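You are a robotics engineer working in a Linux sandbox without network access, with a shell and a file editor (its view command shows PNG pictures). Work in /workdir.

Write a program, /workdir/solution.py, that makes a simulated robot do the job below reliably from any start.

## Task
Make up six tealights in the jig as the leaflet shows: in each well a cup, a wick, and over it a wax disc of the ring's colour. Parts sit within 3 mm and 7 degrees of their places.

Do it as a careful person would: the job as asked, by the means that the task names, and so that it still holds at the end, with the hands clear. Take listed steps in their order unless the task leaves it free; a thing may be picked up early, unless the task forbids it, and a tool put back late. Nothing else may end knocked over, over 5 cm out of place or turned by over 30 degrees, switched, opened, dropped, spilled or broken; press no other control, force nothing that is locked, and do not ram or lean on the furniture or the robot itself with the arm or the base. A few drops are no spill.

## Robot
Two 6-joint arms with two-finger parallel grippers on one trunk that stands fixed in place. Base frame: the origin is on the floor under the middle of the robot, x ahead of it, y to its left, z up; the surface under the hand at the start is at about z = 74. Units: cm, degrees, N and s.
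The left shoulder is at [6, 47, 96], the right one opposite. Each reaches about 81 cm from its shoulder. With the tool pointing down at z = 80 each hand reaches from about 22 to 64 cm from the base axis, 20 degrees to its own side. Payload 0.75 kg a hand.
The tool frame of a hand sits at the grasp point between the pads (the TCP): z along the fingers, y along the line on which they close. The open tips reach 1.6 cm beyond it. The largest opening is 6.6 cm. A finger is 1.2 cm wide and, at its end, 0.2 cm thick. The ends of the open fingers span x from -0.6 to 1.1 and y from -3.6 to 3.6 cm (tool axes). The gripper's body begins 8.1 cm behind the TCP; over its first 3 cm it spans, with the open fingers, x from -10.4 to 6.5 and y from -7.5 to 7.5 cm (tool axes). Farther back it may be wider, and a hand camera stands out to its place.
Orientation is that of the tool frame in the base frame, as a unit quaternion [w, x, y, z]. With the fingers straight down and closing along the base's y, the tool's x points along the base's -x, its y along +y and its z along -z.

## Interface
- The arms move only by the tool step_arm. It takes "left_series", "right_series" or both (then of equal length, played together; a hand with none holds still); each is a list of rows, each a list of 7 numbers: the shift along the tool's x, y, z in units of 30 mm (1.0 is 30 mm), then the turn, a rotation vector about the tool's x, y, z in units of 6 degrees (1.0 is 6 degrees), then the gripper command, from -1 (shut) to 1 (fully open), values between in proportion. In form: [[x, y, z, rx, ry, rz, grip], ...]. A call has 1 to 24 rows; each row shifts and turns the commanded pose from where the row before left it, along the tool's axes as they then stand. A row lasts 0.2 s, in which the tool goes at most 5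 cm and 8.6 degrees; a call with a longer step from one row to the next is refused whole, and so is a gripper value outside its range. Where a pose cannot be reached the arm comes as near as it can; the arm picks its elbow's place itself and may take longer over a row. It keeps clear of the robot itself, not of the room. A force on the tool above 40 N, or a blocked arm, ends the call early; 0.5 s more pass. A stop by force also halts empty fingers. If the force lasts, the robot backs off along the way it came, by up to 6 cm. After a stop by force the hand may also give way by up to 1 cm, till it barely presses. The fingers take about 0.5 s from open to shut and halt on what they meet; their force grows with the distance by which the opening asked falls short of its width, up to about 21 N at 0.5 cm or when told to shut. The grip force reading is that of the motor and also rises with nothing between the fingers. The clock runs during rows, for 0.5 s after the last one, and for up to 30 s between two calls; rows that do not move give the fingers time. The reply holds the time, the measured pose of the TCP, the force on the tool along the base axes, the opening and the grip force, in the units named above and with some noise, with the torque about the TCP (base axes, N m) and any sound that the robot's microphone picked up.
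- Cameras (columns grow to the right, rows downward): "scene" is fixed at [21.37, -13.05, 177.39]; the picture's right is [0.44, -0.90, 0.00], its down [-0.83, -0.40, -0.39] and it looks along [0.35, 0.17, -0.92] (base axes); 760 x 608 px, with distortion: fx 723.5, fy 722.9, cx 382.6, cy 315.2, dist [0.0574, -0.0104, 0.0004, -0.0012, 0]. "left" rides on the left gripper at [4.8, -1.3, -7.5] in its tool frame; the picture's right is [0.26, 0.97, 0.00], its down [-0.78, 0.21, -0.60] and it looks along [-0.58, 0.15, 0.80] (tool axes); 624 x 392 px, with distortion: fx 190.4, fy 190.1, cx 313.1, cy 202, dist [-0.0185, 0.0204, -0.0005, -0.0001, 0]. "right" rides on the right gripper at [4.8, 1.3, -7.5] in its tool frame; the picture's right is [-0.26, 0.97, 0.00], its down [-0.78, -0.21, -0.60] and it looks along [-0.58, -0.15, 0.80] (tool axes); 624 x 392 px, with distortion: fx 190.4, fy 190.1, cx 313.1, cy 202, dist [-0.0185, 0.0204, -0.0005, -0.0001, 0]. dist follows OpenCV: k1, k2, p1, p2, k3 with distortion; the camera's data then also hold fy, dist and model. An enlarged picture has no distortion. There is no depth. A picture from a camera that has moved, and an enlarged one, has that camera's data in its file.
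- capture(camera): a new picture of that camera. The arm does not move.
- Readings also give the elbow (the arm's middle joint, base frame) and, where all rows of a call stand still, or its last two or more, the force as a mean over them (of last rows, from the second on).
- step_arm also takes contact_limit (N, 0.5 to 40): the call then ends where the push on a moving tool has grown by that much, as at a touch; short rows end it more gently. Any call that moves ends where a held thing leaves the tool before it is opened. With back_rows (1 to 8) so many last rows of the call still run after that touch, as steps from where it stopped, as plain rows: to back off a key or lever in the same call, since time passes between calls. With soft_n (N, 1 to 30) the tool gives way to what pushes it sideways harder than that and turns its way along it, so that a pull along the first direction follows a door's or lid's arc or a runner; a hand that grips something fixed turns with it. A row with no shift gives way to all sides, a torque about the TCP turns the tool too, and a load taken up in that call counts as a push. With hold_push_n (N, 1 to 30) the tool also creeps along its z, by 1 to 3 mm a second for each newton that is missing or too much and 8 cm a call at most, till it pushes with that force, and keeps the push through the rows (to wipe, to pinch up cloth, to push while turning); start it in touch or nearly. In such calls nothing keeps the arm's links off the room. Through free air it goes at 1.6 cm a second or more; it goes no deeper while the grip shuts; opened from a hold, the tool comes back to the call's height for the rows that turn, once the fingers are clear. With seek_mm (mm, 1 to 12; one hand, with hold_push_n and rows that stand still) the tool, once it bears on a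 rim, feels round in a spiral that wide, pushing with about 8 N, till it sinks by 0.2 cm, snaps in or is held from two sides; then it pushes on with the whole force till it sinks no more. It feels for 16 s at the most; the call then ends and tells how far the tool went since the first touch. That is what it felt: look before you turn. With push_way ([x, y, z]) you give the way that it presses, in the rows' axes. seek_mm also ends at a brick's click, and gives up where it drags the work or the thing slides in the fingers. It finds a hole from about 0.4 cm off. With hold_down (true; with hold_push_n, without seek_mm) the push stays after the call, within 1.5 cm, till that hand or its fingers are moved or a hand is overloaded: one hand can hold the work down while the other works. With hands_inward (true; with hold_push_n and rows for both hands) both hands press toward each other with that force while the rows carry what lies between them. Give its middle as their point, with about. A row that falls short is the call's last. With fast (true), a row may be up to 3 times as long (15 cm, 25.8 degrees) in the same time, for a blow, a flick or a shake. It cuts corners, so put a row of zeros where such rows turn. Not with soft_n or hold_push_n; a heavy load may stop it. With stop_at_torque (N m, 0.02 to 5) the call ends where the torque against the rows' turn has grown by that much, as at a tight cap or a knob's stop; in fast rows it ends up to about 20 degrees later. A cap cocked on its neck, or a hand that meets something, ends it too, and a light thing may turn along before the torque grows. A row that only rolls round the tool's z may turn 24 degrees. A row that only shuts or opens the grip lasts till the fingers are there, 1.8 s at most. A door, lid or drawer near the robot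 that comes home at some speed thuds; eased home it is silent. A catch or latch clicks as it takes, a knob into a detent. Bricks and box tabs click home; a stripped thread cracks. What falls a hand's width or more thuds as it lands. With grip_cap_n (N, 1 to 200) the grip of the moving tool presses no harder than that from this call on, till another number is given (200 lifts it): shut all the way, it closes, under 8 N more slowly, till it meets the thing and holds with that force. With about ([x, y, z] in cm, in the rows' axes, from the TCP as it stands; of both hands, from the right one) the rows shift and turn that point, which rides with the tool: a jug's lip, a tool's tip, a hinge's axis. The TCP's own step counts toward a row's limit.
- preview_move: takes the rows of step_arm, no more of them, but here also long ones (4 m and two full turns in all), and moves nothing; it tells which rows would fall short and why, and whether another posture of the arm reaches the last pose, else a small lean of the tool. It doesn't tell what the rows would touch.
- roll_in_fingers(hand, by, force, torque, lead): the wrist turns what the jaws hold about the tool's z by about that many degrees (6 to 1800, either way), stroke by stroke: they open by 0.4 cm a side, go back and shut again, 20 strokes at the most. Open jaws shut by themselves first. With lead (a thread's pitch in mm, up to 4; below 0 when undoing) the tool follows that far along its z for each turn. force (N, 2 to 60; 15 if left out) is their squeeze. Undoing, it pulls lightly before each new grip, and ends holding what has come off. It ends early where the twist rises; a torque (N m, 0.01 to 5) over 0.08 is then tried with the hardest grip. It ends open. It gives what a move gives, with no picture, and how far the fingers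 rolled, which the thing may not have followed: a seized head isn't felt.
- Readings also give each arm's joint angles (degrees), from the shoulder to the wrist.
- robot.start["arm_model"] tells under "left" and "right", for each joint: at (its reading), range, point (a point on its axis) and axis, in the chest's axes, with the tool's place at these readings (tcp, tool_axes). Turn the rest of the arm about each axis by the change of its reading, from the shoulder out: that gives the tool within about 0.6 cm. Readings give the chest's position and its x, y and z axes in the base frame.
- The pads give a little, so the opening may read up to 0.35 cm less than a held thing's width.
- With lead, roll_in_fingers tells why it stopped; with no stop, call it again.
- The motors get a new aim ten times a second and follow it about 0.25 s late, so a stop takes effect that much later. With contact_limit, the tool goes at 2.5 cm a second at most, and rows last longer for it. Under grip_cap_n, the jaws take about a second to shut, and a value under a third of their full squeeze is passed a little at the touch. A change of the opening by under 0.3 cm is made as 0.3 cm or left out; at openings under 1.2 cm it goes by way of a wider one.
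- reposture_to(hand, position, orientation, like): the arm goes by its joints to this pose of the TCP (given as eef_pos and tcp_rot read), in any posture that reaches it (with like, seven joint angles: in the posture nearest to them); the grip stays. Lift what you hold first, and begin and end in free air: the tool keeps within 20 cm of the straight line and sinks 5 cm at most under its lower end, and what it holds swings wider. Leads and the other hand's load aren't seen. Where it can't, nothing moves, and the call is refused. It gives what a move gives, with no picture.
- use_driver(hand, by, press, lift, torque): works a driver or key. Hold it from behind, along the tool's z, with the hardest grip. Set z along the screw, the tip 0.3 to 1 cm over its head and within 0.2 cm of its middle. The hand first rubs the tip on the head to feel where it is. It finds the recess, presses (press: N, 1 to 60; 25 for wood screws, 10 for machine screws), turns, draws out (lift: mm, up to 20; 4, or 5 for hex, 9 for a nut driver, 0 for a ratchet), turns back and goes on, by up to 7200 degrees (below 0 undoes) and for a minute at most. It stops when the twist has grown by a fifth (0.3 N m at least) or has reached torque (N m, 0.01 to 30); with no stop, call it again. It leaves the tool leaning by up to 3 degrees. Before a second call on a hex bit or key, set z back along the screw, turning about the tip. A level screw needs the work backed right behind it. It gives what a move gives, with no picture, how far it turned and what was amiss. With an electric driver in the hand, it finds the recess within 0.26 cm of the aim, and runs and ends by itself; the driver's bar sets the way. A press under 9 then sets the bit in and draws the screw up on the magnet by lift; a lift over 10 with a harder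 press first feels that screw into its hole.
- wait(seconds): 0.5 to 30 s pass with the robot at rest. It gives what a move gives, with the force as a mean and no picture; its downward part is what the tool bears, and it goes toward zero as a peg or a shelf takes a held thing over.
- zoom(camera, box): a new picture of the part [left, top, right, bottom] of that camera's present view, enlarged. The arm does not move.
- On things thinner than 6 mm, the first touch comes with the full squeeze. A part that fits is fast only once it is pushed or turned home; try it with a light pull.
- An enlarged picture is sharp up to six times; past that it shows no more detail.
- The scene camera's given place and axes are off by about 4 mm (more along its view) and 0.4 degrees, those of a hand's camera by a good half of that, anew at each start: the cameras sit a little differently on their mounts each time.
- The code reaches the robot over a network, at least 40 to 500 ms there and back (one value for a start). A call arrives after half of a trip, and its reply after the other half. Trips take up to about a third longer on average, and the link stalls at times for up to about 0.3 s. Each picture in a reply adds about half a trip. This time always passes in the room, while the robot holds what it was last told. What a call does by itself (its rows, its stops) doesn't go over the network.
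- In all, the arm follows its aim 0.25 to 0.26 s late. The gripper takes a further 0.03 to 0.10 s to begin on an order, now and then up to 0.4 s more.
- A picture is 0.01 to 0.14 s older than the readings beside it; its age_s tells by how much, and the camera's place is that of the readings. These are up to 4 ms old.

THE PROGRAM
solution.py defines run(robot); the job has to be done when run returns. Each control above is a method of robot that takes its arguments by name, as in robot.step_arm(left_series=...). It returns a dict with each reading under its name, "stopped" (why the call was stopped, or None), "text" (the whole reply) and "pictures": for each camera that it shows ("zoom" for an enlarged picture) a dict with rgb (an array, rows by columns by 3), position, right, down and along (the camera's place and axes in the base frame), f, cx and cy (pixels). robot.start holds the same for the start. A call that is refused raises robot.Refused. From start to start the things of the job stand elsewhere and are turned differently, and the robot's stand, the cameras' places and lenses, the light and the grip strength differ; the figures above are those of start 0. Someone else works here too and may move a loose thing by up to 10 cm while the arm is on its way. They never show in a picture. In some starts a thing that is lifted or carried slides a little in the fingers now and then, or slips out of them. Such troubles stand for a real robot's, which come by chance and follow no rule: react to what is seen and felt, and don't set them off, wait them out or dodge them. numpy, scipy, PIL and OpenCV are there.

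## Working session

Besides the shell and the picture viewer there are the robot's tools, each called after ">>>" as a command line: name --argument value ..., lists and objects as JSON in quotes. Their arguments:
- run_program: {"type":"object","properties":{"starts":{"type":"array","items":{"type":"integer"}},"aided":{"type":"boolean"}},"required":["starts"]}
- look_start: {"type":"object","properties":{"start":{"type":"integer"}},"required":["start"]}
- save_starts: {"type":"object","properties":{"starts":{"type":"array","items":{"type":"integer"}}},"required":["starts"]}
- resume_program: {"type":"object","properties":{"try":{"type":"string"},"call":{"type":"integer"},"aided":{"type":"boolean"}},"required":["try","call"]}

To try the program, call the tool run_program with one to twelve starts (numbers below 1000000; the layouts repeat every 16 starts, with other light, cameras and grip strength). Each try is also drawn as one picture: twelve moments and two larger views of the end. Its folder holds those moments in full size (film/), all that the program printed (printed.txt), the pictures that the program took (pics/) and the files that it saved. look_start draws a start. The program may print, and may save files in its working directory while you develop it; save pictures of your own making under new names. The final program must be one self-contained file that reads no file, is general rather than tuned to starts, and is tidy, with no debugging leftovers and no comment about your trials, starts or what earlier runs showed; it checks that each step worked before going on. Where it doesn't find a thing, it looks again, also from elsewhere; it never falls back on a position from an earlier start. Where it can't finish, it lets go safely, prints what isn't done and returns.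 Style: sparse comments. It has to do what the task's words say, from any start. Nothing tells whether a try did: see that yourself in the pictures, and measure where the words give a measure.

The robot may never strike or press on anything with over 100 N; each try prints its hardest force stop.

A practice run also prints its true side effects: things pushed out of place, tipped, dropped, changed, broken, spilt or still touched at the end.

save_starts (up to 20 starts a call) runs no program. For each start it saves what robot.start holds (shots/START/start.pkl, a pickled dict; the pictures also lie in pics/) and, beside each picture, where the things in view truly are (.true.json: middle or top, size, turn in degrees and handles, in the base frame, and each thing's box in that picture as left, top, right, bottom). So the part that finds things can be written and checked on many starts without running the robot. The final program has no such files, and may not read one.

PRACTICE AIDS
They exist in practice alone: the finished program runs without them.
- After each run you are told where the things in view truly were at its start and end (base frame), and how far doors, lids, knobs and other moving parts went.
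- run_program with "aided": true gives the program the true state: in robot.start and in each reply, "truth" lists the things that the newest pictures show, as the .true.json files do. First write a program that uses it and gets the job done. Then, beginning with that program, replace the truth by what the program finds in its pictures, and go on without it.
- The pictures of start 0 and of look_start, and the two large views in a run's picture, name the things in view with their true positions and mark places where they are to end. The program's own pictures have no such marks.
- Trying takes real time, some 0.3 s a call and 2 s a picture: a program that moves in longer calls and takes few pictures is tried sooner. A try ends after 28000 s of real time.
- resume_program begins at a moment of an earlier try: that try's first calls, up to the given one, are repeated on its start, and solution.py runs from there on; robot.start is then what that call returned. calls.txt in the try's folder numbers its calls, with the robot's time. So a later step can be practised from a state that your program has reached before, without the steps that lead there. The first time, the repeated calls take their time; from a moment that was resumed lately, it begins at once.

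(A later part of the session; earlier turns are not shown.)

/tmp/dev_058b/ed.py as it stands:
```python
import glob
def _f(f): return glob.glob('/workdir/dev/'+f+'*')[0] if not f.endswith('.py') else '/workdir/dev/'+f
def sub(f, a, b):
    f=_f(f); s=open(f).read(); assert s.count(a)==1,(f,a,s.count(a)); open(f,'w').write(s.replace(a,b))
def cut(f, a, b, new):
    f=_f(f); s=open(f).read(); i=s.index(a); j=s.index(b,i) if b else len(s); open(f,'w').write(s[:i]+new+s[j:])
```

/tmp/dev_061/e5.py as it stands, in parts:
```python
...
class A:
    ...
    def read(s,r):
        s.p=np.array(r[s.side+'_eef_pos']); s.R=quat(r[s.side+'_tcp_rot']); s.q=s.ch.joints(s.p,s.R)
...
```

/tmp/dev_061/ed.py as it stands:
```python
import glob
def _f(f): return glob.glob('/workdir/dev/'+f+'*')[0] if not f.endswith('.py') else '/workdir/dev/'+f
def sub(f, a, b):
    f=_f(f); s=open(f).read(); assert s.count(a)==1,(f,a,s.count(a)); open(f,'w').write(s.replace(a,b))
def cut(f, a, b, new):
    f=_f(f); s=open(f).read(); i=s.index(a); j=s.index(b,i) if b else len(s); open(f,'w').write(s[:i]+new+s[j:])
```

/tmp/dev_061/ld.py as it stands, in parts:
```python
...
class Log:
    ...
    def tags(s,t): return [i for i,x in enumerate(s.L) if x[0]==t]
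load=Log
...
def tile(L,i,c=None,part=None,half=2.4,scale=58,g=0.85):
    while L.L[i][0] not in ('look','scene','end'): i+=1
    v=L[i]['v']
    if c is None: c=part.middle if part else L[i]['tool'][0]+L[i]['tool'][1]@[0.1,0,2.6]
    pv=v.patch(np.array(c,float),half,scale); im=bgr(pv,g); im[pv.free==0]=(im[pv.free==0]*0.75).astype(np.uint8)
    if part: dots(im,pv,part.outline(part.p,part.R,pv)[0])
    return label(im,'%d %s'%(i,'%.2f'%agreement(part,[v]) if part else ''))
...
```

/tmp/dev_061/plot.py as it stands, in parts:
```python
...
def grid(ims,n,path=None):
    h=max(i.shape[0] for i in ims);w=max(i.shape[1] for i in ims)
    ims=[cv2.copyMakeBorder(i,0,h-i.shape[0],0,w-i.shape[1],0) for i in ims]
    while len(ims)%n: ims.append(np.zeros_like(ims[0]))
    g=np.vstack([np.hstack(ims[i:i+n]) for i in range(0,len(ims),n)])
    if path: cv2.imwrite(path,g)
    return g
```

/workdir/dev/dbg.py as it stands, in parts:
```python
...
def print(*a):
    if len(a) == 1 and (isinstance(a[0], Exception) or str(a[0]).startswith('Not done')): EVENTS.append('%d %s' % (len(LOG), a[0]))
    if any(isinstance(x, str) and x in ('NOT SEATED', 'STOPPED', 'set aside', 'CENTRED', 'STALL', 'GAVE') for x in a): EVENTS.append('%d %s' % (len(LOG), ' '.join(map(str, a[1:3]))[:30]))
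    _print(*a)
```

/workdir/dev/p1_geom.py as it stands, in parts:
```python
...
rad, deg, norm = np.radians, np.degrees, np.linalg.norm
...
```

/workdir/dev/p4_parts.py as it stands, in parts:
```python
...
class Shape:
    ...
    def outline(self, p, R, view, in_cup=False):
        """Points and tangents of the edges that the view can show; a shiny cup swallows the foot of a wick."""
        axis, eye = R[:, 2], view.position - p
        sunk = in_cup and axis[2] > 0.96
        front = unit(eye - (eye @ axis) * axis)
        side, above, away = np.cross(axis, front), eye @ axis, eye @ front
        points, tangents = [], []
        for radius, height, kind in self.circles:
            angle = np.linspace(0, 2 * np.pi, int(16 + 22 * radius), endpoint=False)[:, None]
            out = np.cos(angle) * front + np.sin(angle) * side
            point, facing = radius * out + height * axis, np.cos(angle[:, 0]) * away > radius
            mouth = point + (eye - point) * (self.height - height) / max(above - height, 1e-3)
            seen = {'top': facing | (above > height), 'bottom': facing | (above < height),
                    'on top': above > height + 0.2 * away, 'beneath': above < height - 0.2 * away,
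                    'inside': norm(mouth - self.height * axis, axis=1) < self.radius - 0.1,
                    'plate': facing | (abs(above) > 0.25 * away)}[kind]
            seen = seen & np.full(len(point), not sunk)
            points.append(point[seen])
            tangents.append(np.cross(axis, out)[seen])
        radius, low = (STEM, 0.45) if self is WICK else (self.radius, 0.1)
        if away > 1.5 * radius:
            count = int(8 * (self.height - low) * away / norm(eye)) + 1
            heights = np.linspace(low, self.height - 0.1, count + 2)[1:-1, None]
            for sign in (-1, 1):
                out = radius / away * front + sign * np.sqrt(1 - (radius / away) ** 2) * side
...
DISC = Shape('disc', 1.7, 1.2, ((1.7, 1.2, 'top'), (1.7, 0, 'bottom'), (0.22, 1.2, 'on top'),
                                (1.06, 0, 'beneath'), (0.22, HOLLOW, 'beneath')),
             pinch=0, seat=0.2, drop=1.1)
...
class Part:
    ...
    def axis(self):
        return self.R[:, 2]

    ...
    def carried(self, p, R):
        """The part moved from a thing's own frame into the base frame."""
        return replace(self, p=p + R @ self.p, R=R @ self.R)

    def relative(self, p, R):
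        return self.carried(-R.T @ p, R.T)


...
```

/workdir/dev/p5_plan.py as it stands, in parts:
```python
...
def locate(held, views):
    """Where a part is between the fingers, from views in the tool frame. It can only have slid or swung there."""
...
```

>>> resume_program --try "061_start82" --call 575

```text
start 82: the program ran to its end; ended at 1753 s after 524 calls; force stops 0; side effects: none; picture: runs/063_start82/film.png
truly, at the start (base frame, cm): tealight jig middle [53.5, -2.0, 75.1], turned -90.0 degrees; tealight cup middle [64.8, 26.1, 75.6], turned 158.0 degrees; wick middle [54.6, 11.7, 75.7], turned 0.0 degrees; cream wax disc middle [47.9, -18.2, 75.5], turned 171.0 degrees; tealight cup middle [50.0, 34.1, 75.6], turned -154.0 degrees; wick middle [45.7, 12.1, 75.7], turned 140.0 degrees; red wax disc middle [41.2, -16.4, 75.1], turned 50.0 degrees; tealight cup middle [67.2, 15.7, 75.6], turned -44.0 degrees; wick middle [54.0, 27.6, 76.6], turned 61.0 degrees; green wax disc middle [61.7, -37.6, 75.5], turned 35.0 degrees; tealight cup middle [59.0, 33.1, 75.6], turned 140.0 degrees; wick middle [50.0, -23.6, 76.6], turned 48.0 degrees; red wax disc middle [68.6, -27.5, 75.2], turned -42.0 degrees; tealight cup middle [48.6, 22.7, 75.6], turned -170.0 degrees; wick middle [58.7, -22.3, 76.6], turned 95.0 degrees; green wax disc middle [61.4, -30.8, 75.5], turned 83.0 degrees
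truly, at the end (base frame, cm): tealight jig middle [33.8, -0.6, 75.1], turned -104.0 degrees; tealight cup middle [29.0, -6.3, 76.3], turned 103.0 degrees; wick middle [38.6, 5.0, 77.4], turned -16.0 degrees; cream wax disc middle [35.2, -7.9, 76.3], turned -167.0 degrees; tealight cup middle [32.2, 6.6, 76.3], turned 158.0 degrees; wick middle [30.5, 0.2, 77.4], turned 111.0 degrees; red wax disc middle [30.5, 0.2, 76.3], turned 4.0 degrees; tealight cup middle [35.3, -7.8, 76.3], turned -85.0 degrees; wick middle [32.1, 6.6, 77.4], turned 26.0 degrees; green wax disc middle [37.0, -1.4, 76.3], turned 76.0 degrees; tealight cup middle [38.6, 5.0, 76.3], turned 95.0 degrees; wick middle [35.3, -7.8, 77.4], turned 82.0 degrees; red wax disc middle [38.6, 5.0, 76.3], turned -50.0 degrees; tealight cup middle [30.5, 0.2, 76.3], turned 164.0 degrees; wick middle [37.1, -1.4, 77.4], turned 116.0 degrees; green wax disc middle [28.9, -6.3, 76.3], turned 122.0 degrees
3 0. ] depth 0.31 [-2.1, -3.3, 3.3]
 215  1733 firm d [-0.  0.  0.] 0.5 deg s0.71 w 3.33
 216  1733 RIM OFFSET [0, 0]
 216  1738     settle [ 0.1 -0.2  0. ] (0.05, 0.12, 16) [-3.0, -3.4, 2.9]
 216  1739 DIP 1 [0.3 0.  0. ] depth 0.34 [-0.6, -2.2, 3.0]
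 217  1739 firm d [ 0.03  0.   -0.03] 2.1 deg s0.66 w 3.33
 220  1747 SEATED 1 <disc [29.22 -6.19 75.63] t0@102 s0.78> off [-0.01 -0.03 -0.11]
                                                                                                                                                                                                                                                                                                                                                                                                                                                                                                                                                                                                                                                                                                                                                                                                                                                                                                                                                                                                                                                                                                                                                                                                                                                                                                                                                                                                                                                                                                                                                                                                                                                                                                                                                                                                                                                                                                                                                                            
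white [0.01 0.03 0.02] t 1752 placed 18 events: 87 GAVE d; 88 STALL 3; 94 NS 3; 95 CENTRED unhooked; 114 GAVE d; 133 STALL 3; 133 the wick has missed the hole in the disc; 136 SA; 194 STALL 3; 195 GAVE d
```

```bash
cd /workdir && cp /tmp/final_061.py solution.py; grep -h "OFFSET\|DIP\|STALL\|GAVE\|firm\|SEATED.*disc\|CENTRED\|missed\|swung\|set aside\|grasp" runs/063_start82/printed.txt | cut -c1-150
```

```text
  71  1209   grasp right  tilt 18 beta 7 [ 0.2  -0.    2.18] q [ 48.  44. -90. -27.  37. -31.] room [0.21]
  74  1217   grasp right  tilt 17 beta 7 [ 0.2  -0.    2.18] q [ 47.  44. -89. -24.  38. -30.] room [0.23]
  84  1246 TIP OFFSET [0.4, 0]
  84  1258 DIP 3 [0.2 0.  0. ] depth 0.33 [-3.4, -5.8, 2.5]
  85  1258 firm d [ 0.01 -0.   -0.02] 0.7 deg s0.77 w 3.36
  86  1258 RIM OFFSET [0.25, 0]
  86  1262 DIP 1 [-0.  0.  0.] depth 0.28 [-1.9, -4.5, 3.0]
  87  1262 GAVE d [-0.02  0.   -0.04] 9.9 deg s0.70 w 3.36
  88  1278 STALL 3 [0.8 0.5 0. ] depth 0.11 [-1.0, -2.3, 5.1]
  89  1278 firm d [-0.01 -0.    0.03] 3.5 deg s0.71 w 3.36
  90  1300 DIP 3 [-0.   0.2  0. ] depth 0.28 [-4.3, -8.1, 3.2]
  91  1300 firm d [-0.   -0.01 -0.01] 3.9 deg s0.66 w 3.36
  94  1308 NOT SEATED 3 <disc [30.75  0.05 76.43] t18@48 s0.69> off [ 0.04 -0.03  0.66]
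  95  1328 CENTRED unhooked
  97  1335 SEATED 3 <disc [30.75  0.29 75.61] t0@124 s0.78> off [-0.08  0.07 -0.13]
 101  1341   grasp right  tilt 0 beta 0 [-0.   0.   2.1] q [ 35.  32. -64.  -2.  61.   6.] room [0.38]
 111  1370 TIP OFFSET [0, 0]
 111  1383 DIP 1 [0.3 0.3 0. ] depth 0.47 [-0.6, -1.6, 2.9]
 112  1383 firm d [-0.   -0.   -0.01] 0.3 deg s0.81 w 3.33
 113  1383 RIM OFFSET [-0.25, 0]
 113  1387 DIP 2 [-0.3  0.   0. ] depth 0.27 [-4.0, -5.3, 3.6]
 114  1387 GAVE d [-0.05  0.01 -0.04] 11.6 deg s0.75 w 3.33
 115  1402 DIP 1 [-0.7 -0.7  0. ] depth 0.45 [-3.4, -5.2, 3.0]
 116  1402 firm d [ 0.01  0.   -0.01] 0.4 deg s0.75 w 3.33
 119  1410 SEATED 0 <disc [35.54 -7.83 75.64] t0@21 s0.82> off [-0.11 -0.03 -0.11]
 123  1417   grasp right  tilt 8 beta 8 [ 0.2  -0.    2.18] q [ 10.  26. -51.  -2.  59.  -3.] room [0.38]
 133  1445 TIP OFFSET [0, 0.3]
 133  1455 STALL 3 [-1.9 -1.7  0. ] depth 0.21 [-2.8, -4.9, 2.7]
the wick has missed the hole in the disc
 136  1474 set aside
 142  1486   grasp right  tilt 0 beta 0 [ 0.  -0.   2.1] q [  45.   50. -101.   -2.   41.   -6.] room [0.38]
 152  1515 TIP OFFSET [0, 0]
 152  1528 DIP 1 [0.3 0.6 0. ] depth 0.38 [-2.2, -3.4, 1.0]
 153  1528 firm d [ 0.01 -0.   -0.02] 1.4 deg s0.69 w 3.39
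 154  1528 RIM OFFSET [0, 0.25]
 154  1535 DIP 1 [0.8 0.2 0. ] depth 0.37 [-5.5, -9.2, 1.1]
 155  1535 firm d [-0.01 -0.01  0.01] 2.6 deg s0.61 w 3.39
 158  1542 SEATED 2 <disc [37.3  -1.34 75.66] t0@65 s0.79> off [ 0.01  0.08 -0.09]
 162  1550   grasp right  tilt 27 beta 53 [ 1.02 -0.    2.07] q [ 18.  18. -40.  -1.  44.   7.] room [0.45]
 172  1583 TIP OFFSET [-0.3, 0]
 172  1591 DIP 3 [0.6 0.6 0. ] depth 0.30 [-3.3, -9.6, 4.5]
 173  1591 firm d [-0.03  0.    0.03] 0.1 deg s0.74 w 3.29
 174  1591 RIM OFFSET [0.18, 0.18]
 174  1596 DIP 1 [-0.3 -0.3  0. ] depth 0.43 [-3.3, -9.8, 3.9]
 175  1596 firm d [ 0.02 -0.   -0.02] 1.5 deg s0.62 w 3.29
 178  1604 SEATED 4 <disc [38.81  5.11 75.76] t0@-118 s0.59> off [-0.09  0.09  0.01]
 182  1613   grasp right  tilt 30 beta 30 [ 0.74 -0.    2.18] q [ 27.  15. -34.  -8.  44.  11.] room [0.38]
 192  1645 TIP OFFSET [0, 0]
 192  1654 DIP 1 [-0.6  0.1  0. ] depth 0.39 [-1.1, -4.9, 3.3]
 193  1654 firm d [-0.04  0.    0.03] 1.2 deg s0.55 w 3.39
 194  1654 RIM OFFSET [-0.18, 0.18]
 194  1661 STALL 3 [0.4 1.3 0. ] depth 0.11 [-5.8, -11.6, 5.7]
 195  1661 GAVE d [-0.07  0.   -0.  ] 8.5 deg s0.63 w 3.39
 196  1681 DIP 2 [1.2 0.8 0. ] depth 0.34 [-3.4, -6.7, 2.4]
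 197  1681 firm d [-0.03 -0.    0.02] 2.0 deg s0.61 w 3.39
 200  1688 SEATED 5 <disc [32.42  6.64 75.68] t0@-0 s0.70> off [-0.06 -0.01 -0.07]
 204  1698   grasp right  tilt 8 beta 7 [0.2  0.   2.18] q [ 17.  24. -46.  -2.  62.  -3.] room [0.38]
 214  1726 TIP OFFSET [0.2, 0]
 214  1733 DIP 2 [0.  0.3 0. ] depth 0.31 [-2.1, -3.3, 3.3]
 215  1733 firm d [-0.  0.  0.] 0.5 deg s0.71 w 3.33
 216  1733 RIM OFFSET [0, 0]
 216  1739 DIP 1 [0.3 0.  0. ] depth 0.34 [-0.6, -2.2, 3.0]
 217  1739 firm d [ 0.03  0.   -0.03] 2.1 deg s0.66 w 3.33
 220  1747 SEATED 1 <disc [29.22 -6.19 75.63] t0@102 s0.78> off [-0.01 -0.03 -0.11]
white [0.01 0.03 0.02] t 1752 placed 18 events: 87 GAVE d; 88 STALL 3; 94 NS 3; 95 CENTRED unhooked; 114 GAVE d; 133 STALL 3; 133 the wick has missed 
```

```bash
cd /workdir && cat > /tmp/w2.py <<'E'
exec(open('/workdir/dev/ld.py').read())
L=load(sys.argv[1]); ims=[]
for i in L.tags('gave')[int(sys.argv[2]):][:24]:
    ims.append(tile(L,i-1,part=L[i]['part'],half=2.6,scale=56))
grid(ims,6,'/tmp/a.png')
E
python3 /tmp/w2.py 063_start82 0
```

```text
(no output)
```

View /tmp/a.png

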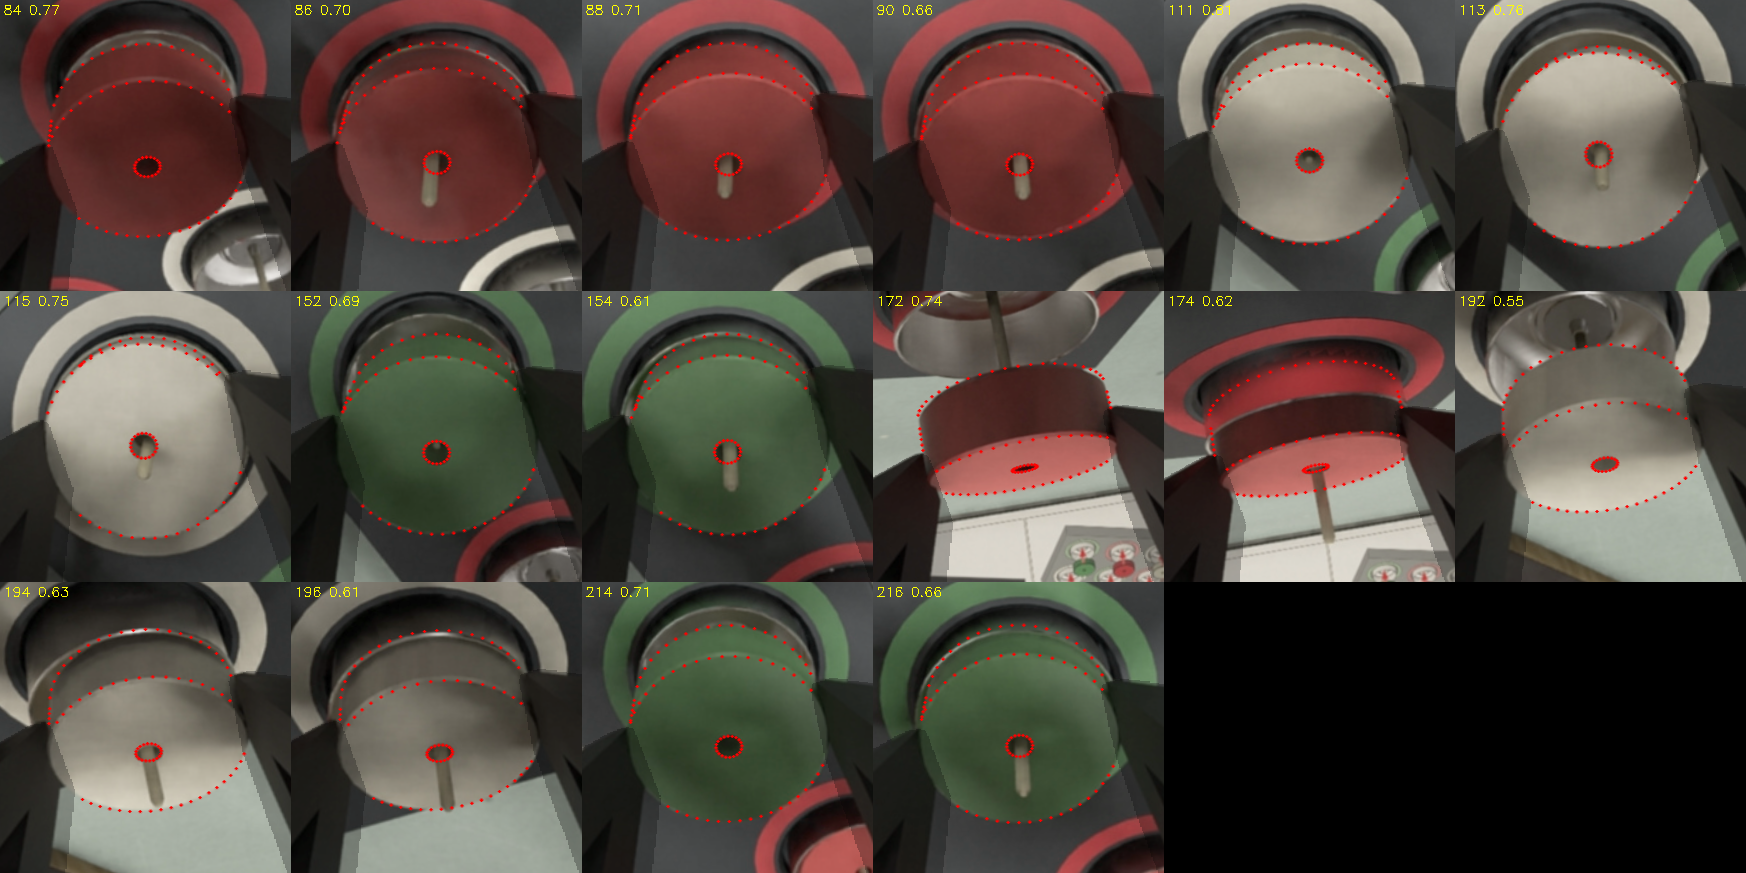

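```bash
cd /workdir && python3 - <<'E'
exec(open('dev/ed.py').read())
sub('p4_parts','''a shiny cup swallows the foot of a wick."""''','''a shiny cup swallows what is low in it."""''')
sub('p4_parts',"        sunk = in_cup and axis[2] > 0.96\n","        sunk = in_cup and (self is DISC or axis[2] > 0.96)\n")
sub('p4_parts',"np.full(len(point), not sunk)","np.full(len(point), not sunk or height > 1)")
E
cat > /tmp/w3.py <<'E'
exec(open('/workdir/dev/ld.py').read())
L=load(sys.argv[1]); ims=[]
def sw(a,b): return deg(np.arctan2(np.cross(b.axis,a.axis)[1],a.axis@b.axis))
for i in L.tags('gave'):
    v=L[i-1]['v']; T=v.tool; prior=L[i]['prior'].relative(*T); vr=v.relative(*T)
    a=locate(prior,[vr]); b=locate(replace(prior,in_cup=True),[vr])
    print(i-1,'%5.1f'%sw(a,prior),a.middle-prior.middle,'| %5.1f'%sw(b,prior),b.middle-prior.middle,'%.2f %.2f'%(a.score,b.score))
    ims.append(tile(L,i-1,part=b.carried(*T),half=2.2,scale=68))
grid(ims[:24],6,'/tmp/a.png')
E
python3 /tmp/w3.py 063_start82
```

```text
84  -0.8 [ 0.01 -0.   -0.02] |  -0.8 [ 0.01 -0.   -0.02] 0.77 0.77
86  -9.9 [-0.02  0.   -0.04] |  -9.9 [-0.02  0.   -0.04] 0.70 0.70
88   3.5 [-0.01 -0.    0.02] |   4.8 [ 0.02 -0.   -0.01] 0.71 0.71
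90   3.9 [-0.   -0.01 -0.01] |   7.0 [ 0.05  0.   -0.03] 0.67 0.65
111  -0.3 [-0.   -0.   -0.01] |  -1.0 [-0.02 -0.    0.03] 0.81 0.81
113 -11.6 [-0.05  0.01 -0.04] | -11.6 [-0.05  0.01 -0.04] 0.75 0.75
115   0.4 [ 0.01  0.   -0.01] |   0.1 [ 0.01 -0.   -0.  ] 0.75 0.72
152  -1.3 [ 0.01 -0.   -0.02] |  -1.1 [ 0.02 -0.   -0.03] 0.69 0.71
154  -2.5 [-0.   -0.01  0.01] |  -2.5 [-0.   -0.01  0.01] 0.61 0.61
172   0.0 [-0.03  0.    0.03] |   0.0 [-0.02  0.    0.02] 0.74 0.73
174  -1.5 [ 0.02 -0.   -0.02] |  10.1 [-0.22 -0.04 -0.12] 0.62 0.61
192   1.0 [-0.03  0.    0.02] |   0.1 [ 0.01 -0.   -0.  ] 0.53 0.67
194  -8.6 [-0.07  0.   -0.  ] |  -8.6 [-0.07  0.   -0.  ] 0.62 0.62
196   1.8 [-0.04 -0.    0.02] |   0.3 [-0.   -0.   -0.01] 0.60 0.59
214  -0.5 [-0.  0.  0.] |  -0.5 [-0.  0.  0.] 0.71 0.71
216  -2.1 [ 0.03  0.   -0.03] |  -2.1 [ 0.03  0.   -0.03] 0.66 0.61
```

View /tmp/a.png

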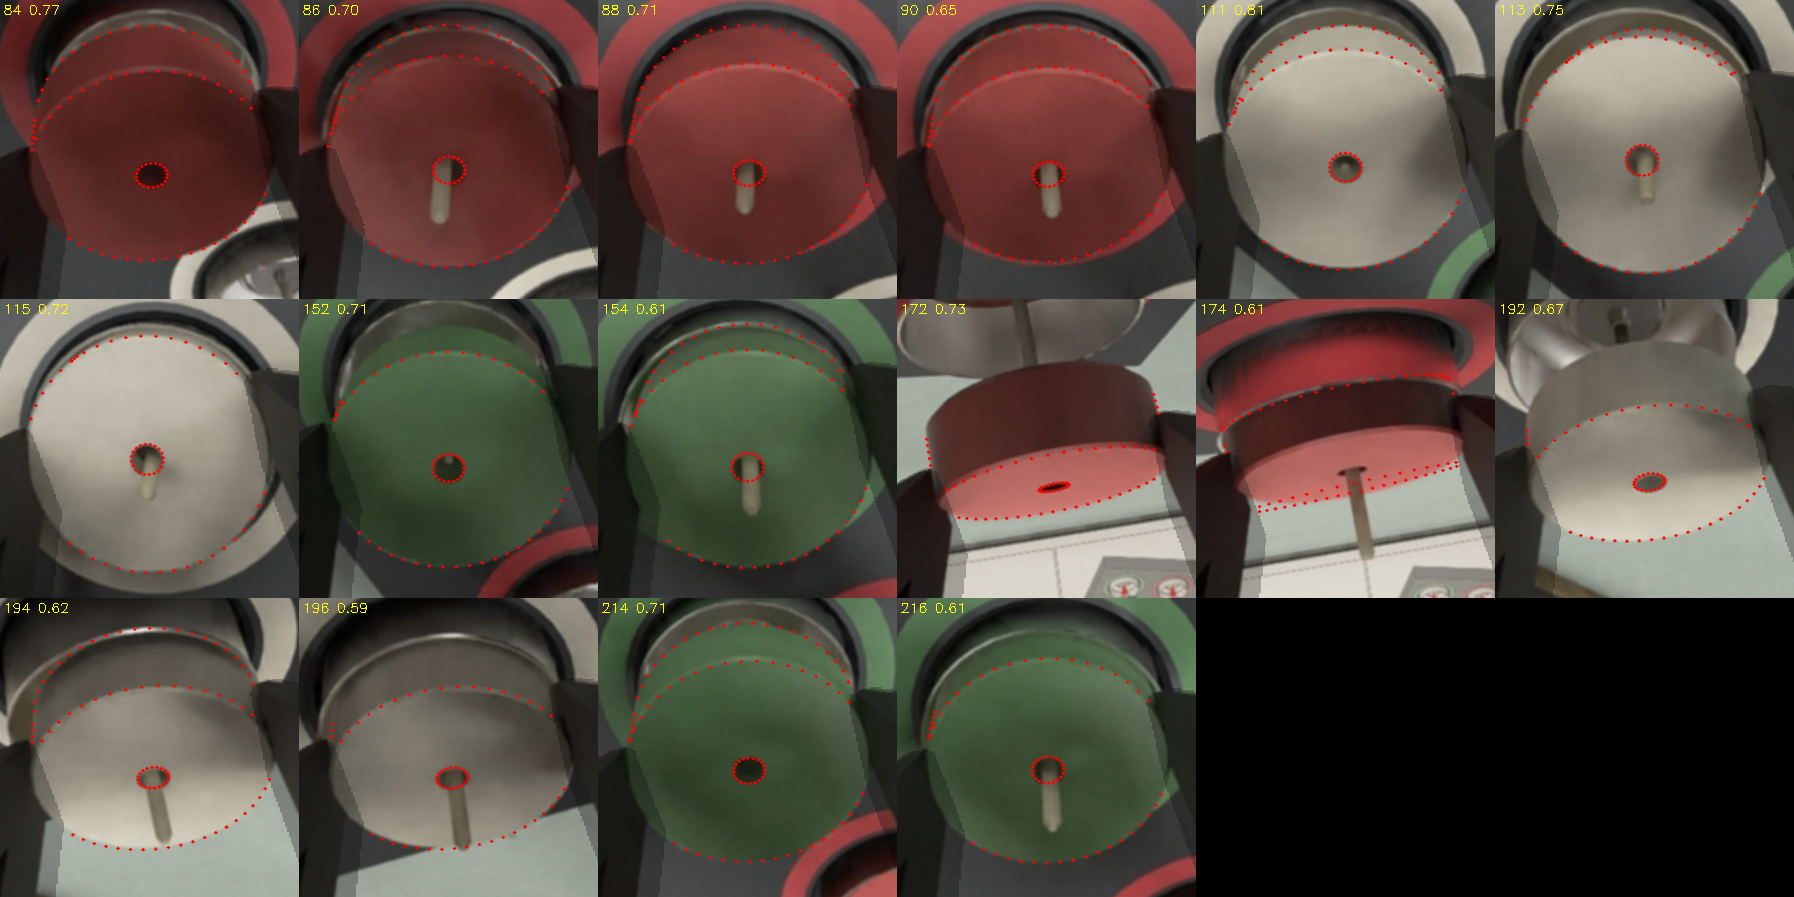

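```bash
cd /workdir && ls && ls dev && wc -l dev/p?_*.py && cmp solution.py /tmp/final_061.py; cat build.sh
```

```text
__pycache__
build.sh
dev
pics
runs
shots
solution.py
start0
dbg.py
e1.py
e10.py
e11.py
e12.py
e13.py
e14.py
e15.py
e16.py
e17.py
e18.py
e19.py
e2.py
e20.py
e21.py
e22.py
e23.py
e24.py
e25.py
e26.py
e27.py
e3.py
e4.py
e5.py
e6.py
e7.py
e8.py
e9.py
ed.py
fails.py
kin.py
ld.py
lg.sh
old024
p1_geom.py
p2_arm.py
p3_see.py
p4_parts.py
p5_plan.py
p6_job.py
p7_do.py
pics.py
plot.py
resume.txt
svy.py
vis0.py
  122 dev/p1_geom.py
  237 dev/p2_arm.py
  217 dev/p3_see.py
  257 dev/p4_parts.py
  342 dev/p5_plan.py
  302 dev/p6_job.py
  424 dev/p7_do.py
 1901 total
#!/bin/sh
cd /workdir; cat dev/p[0-9]_*.py > solution.py
if [ -n "$1" ]; then cat dev/dbg.py dev/$1.py >> solution.py; fi
python3 -m py_compile solution.py
```

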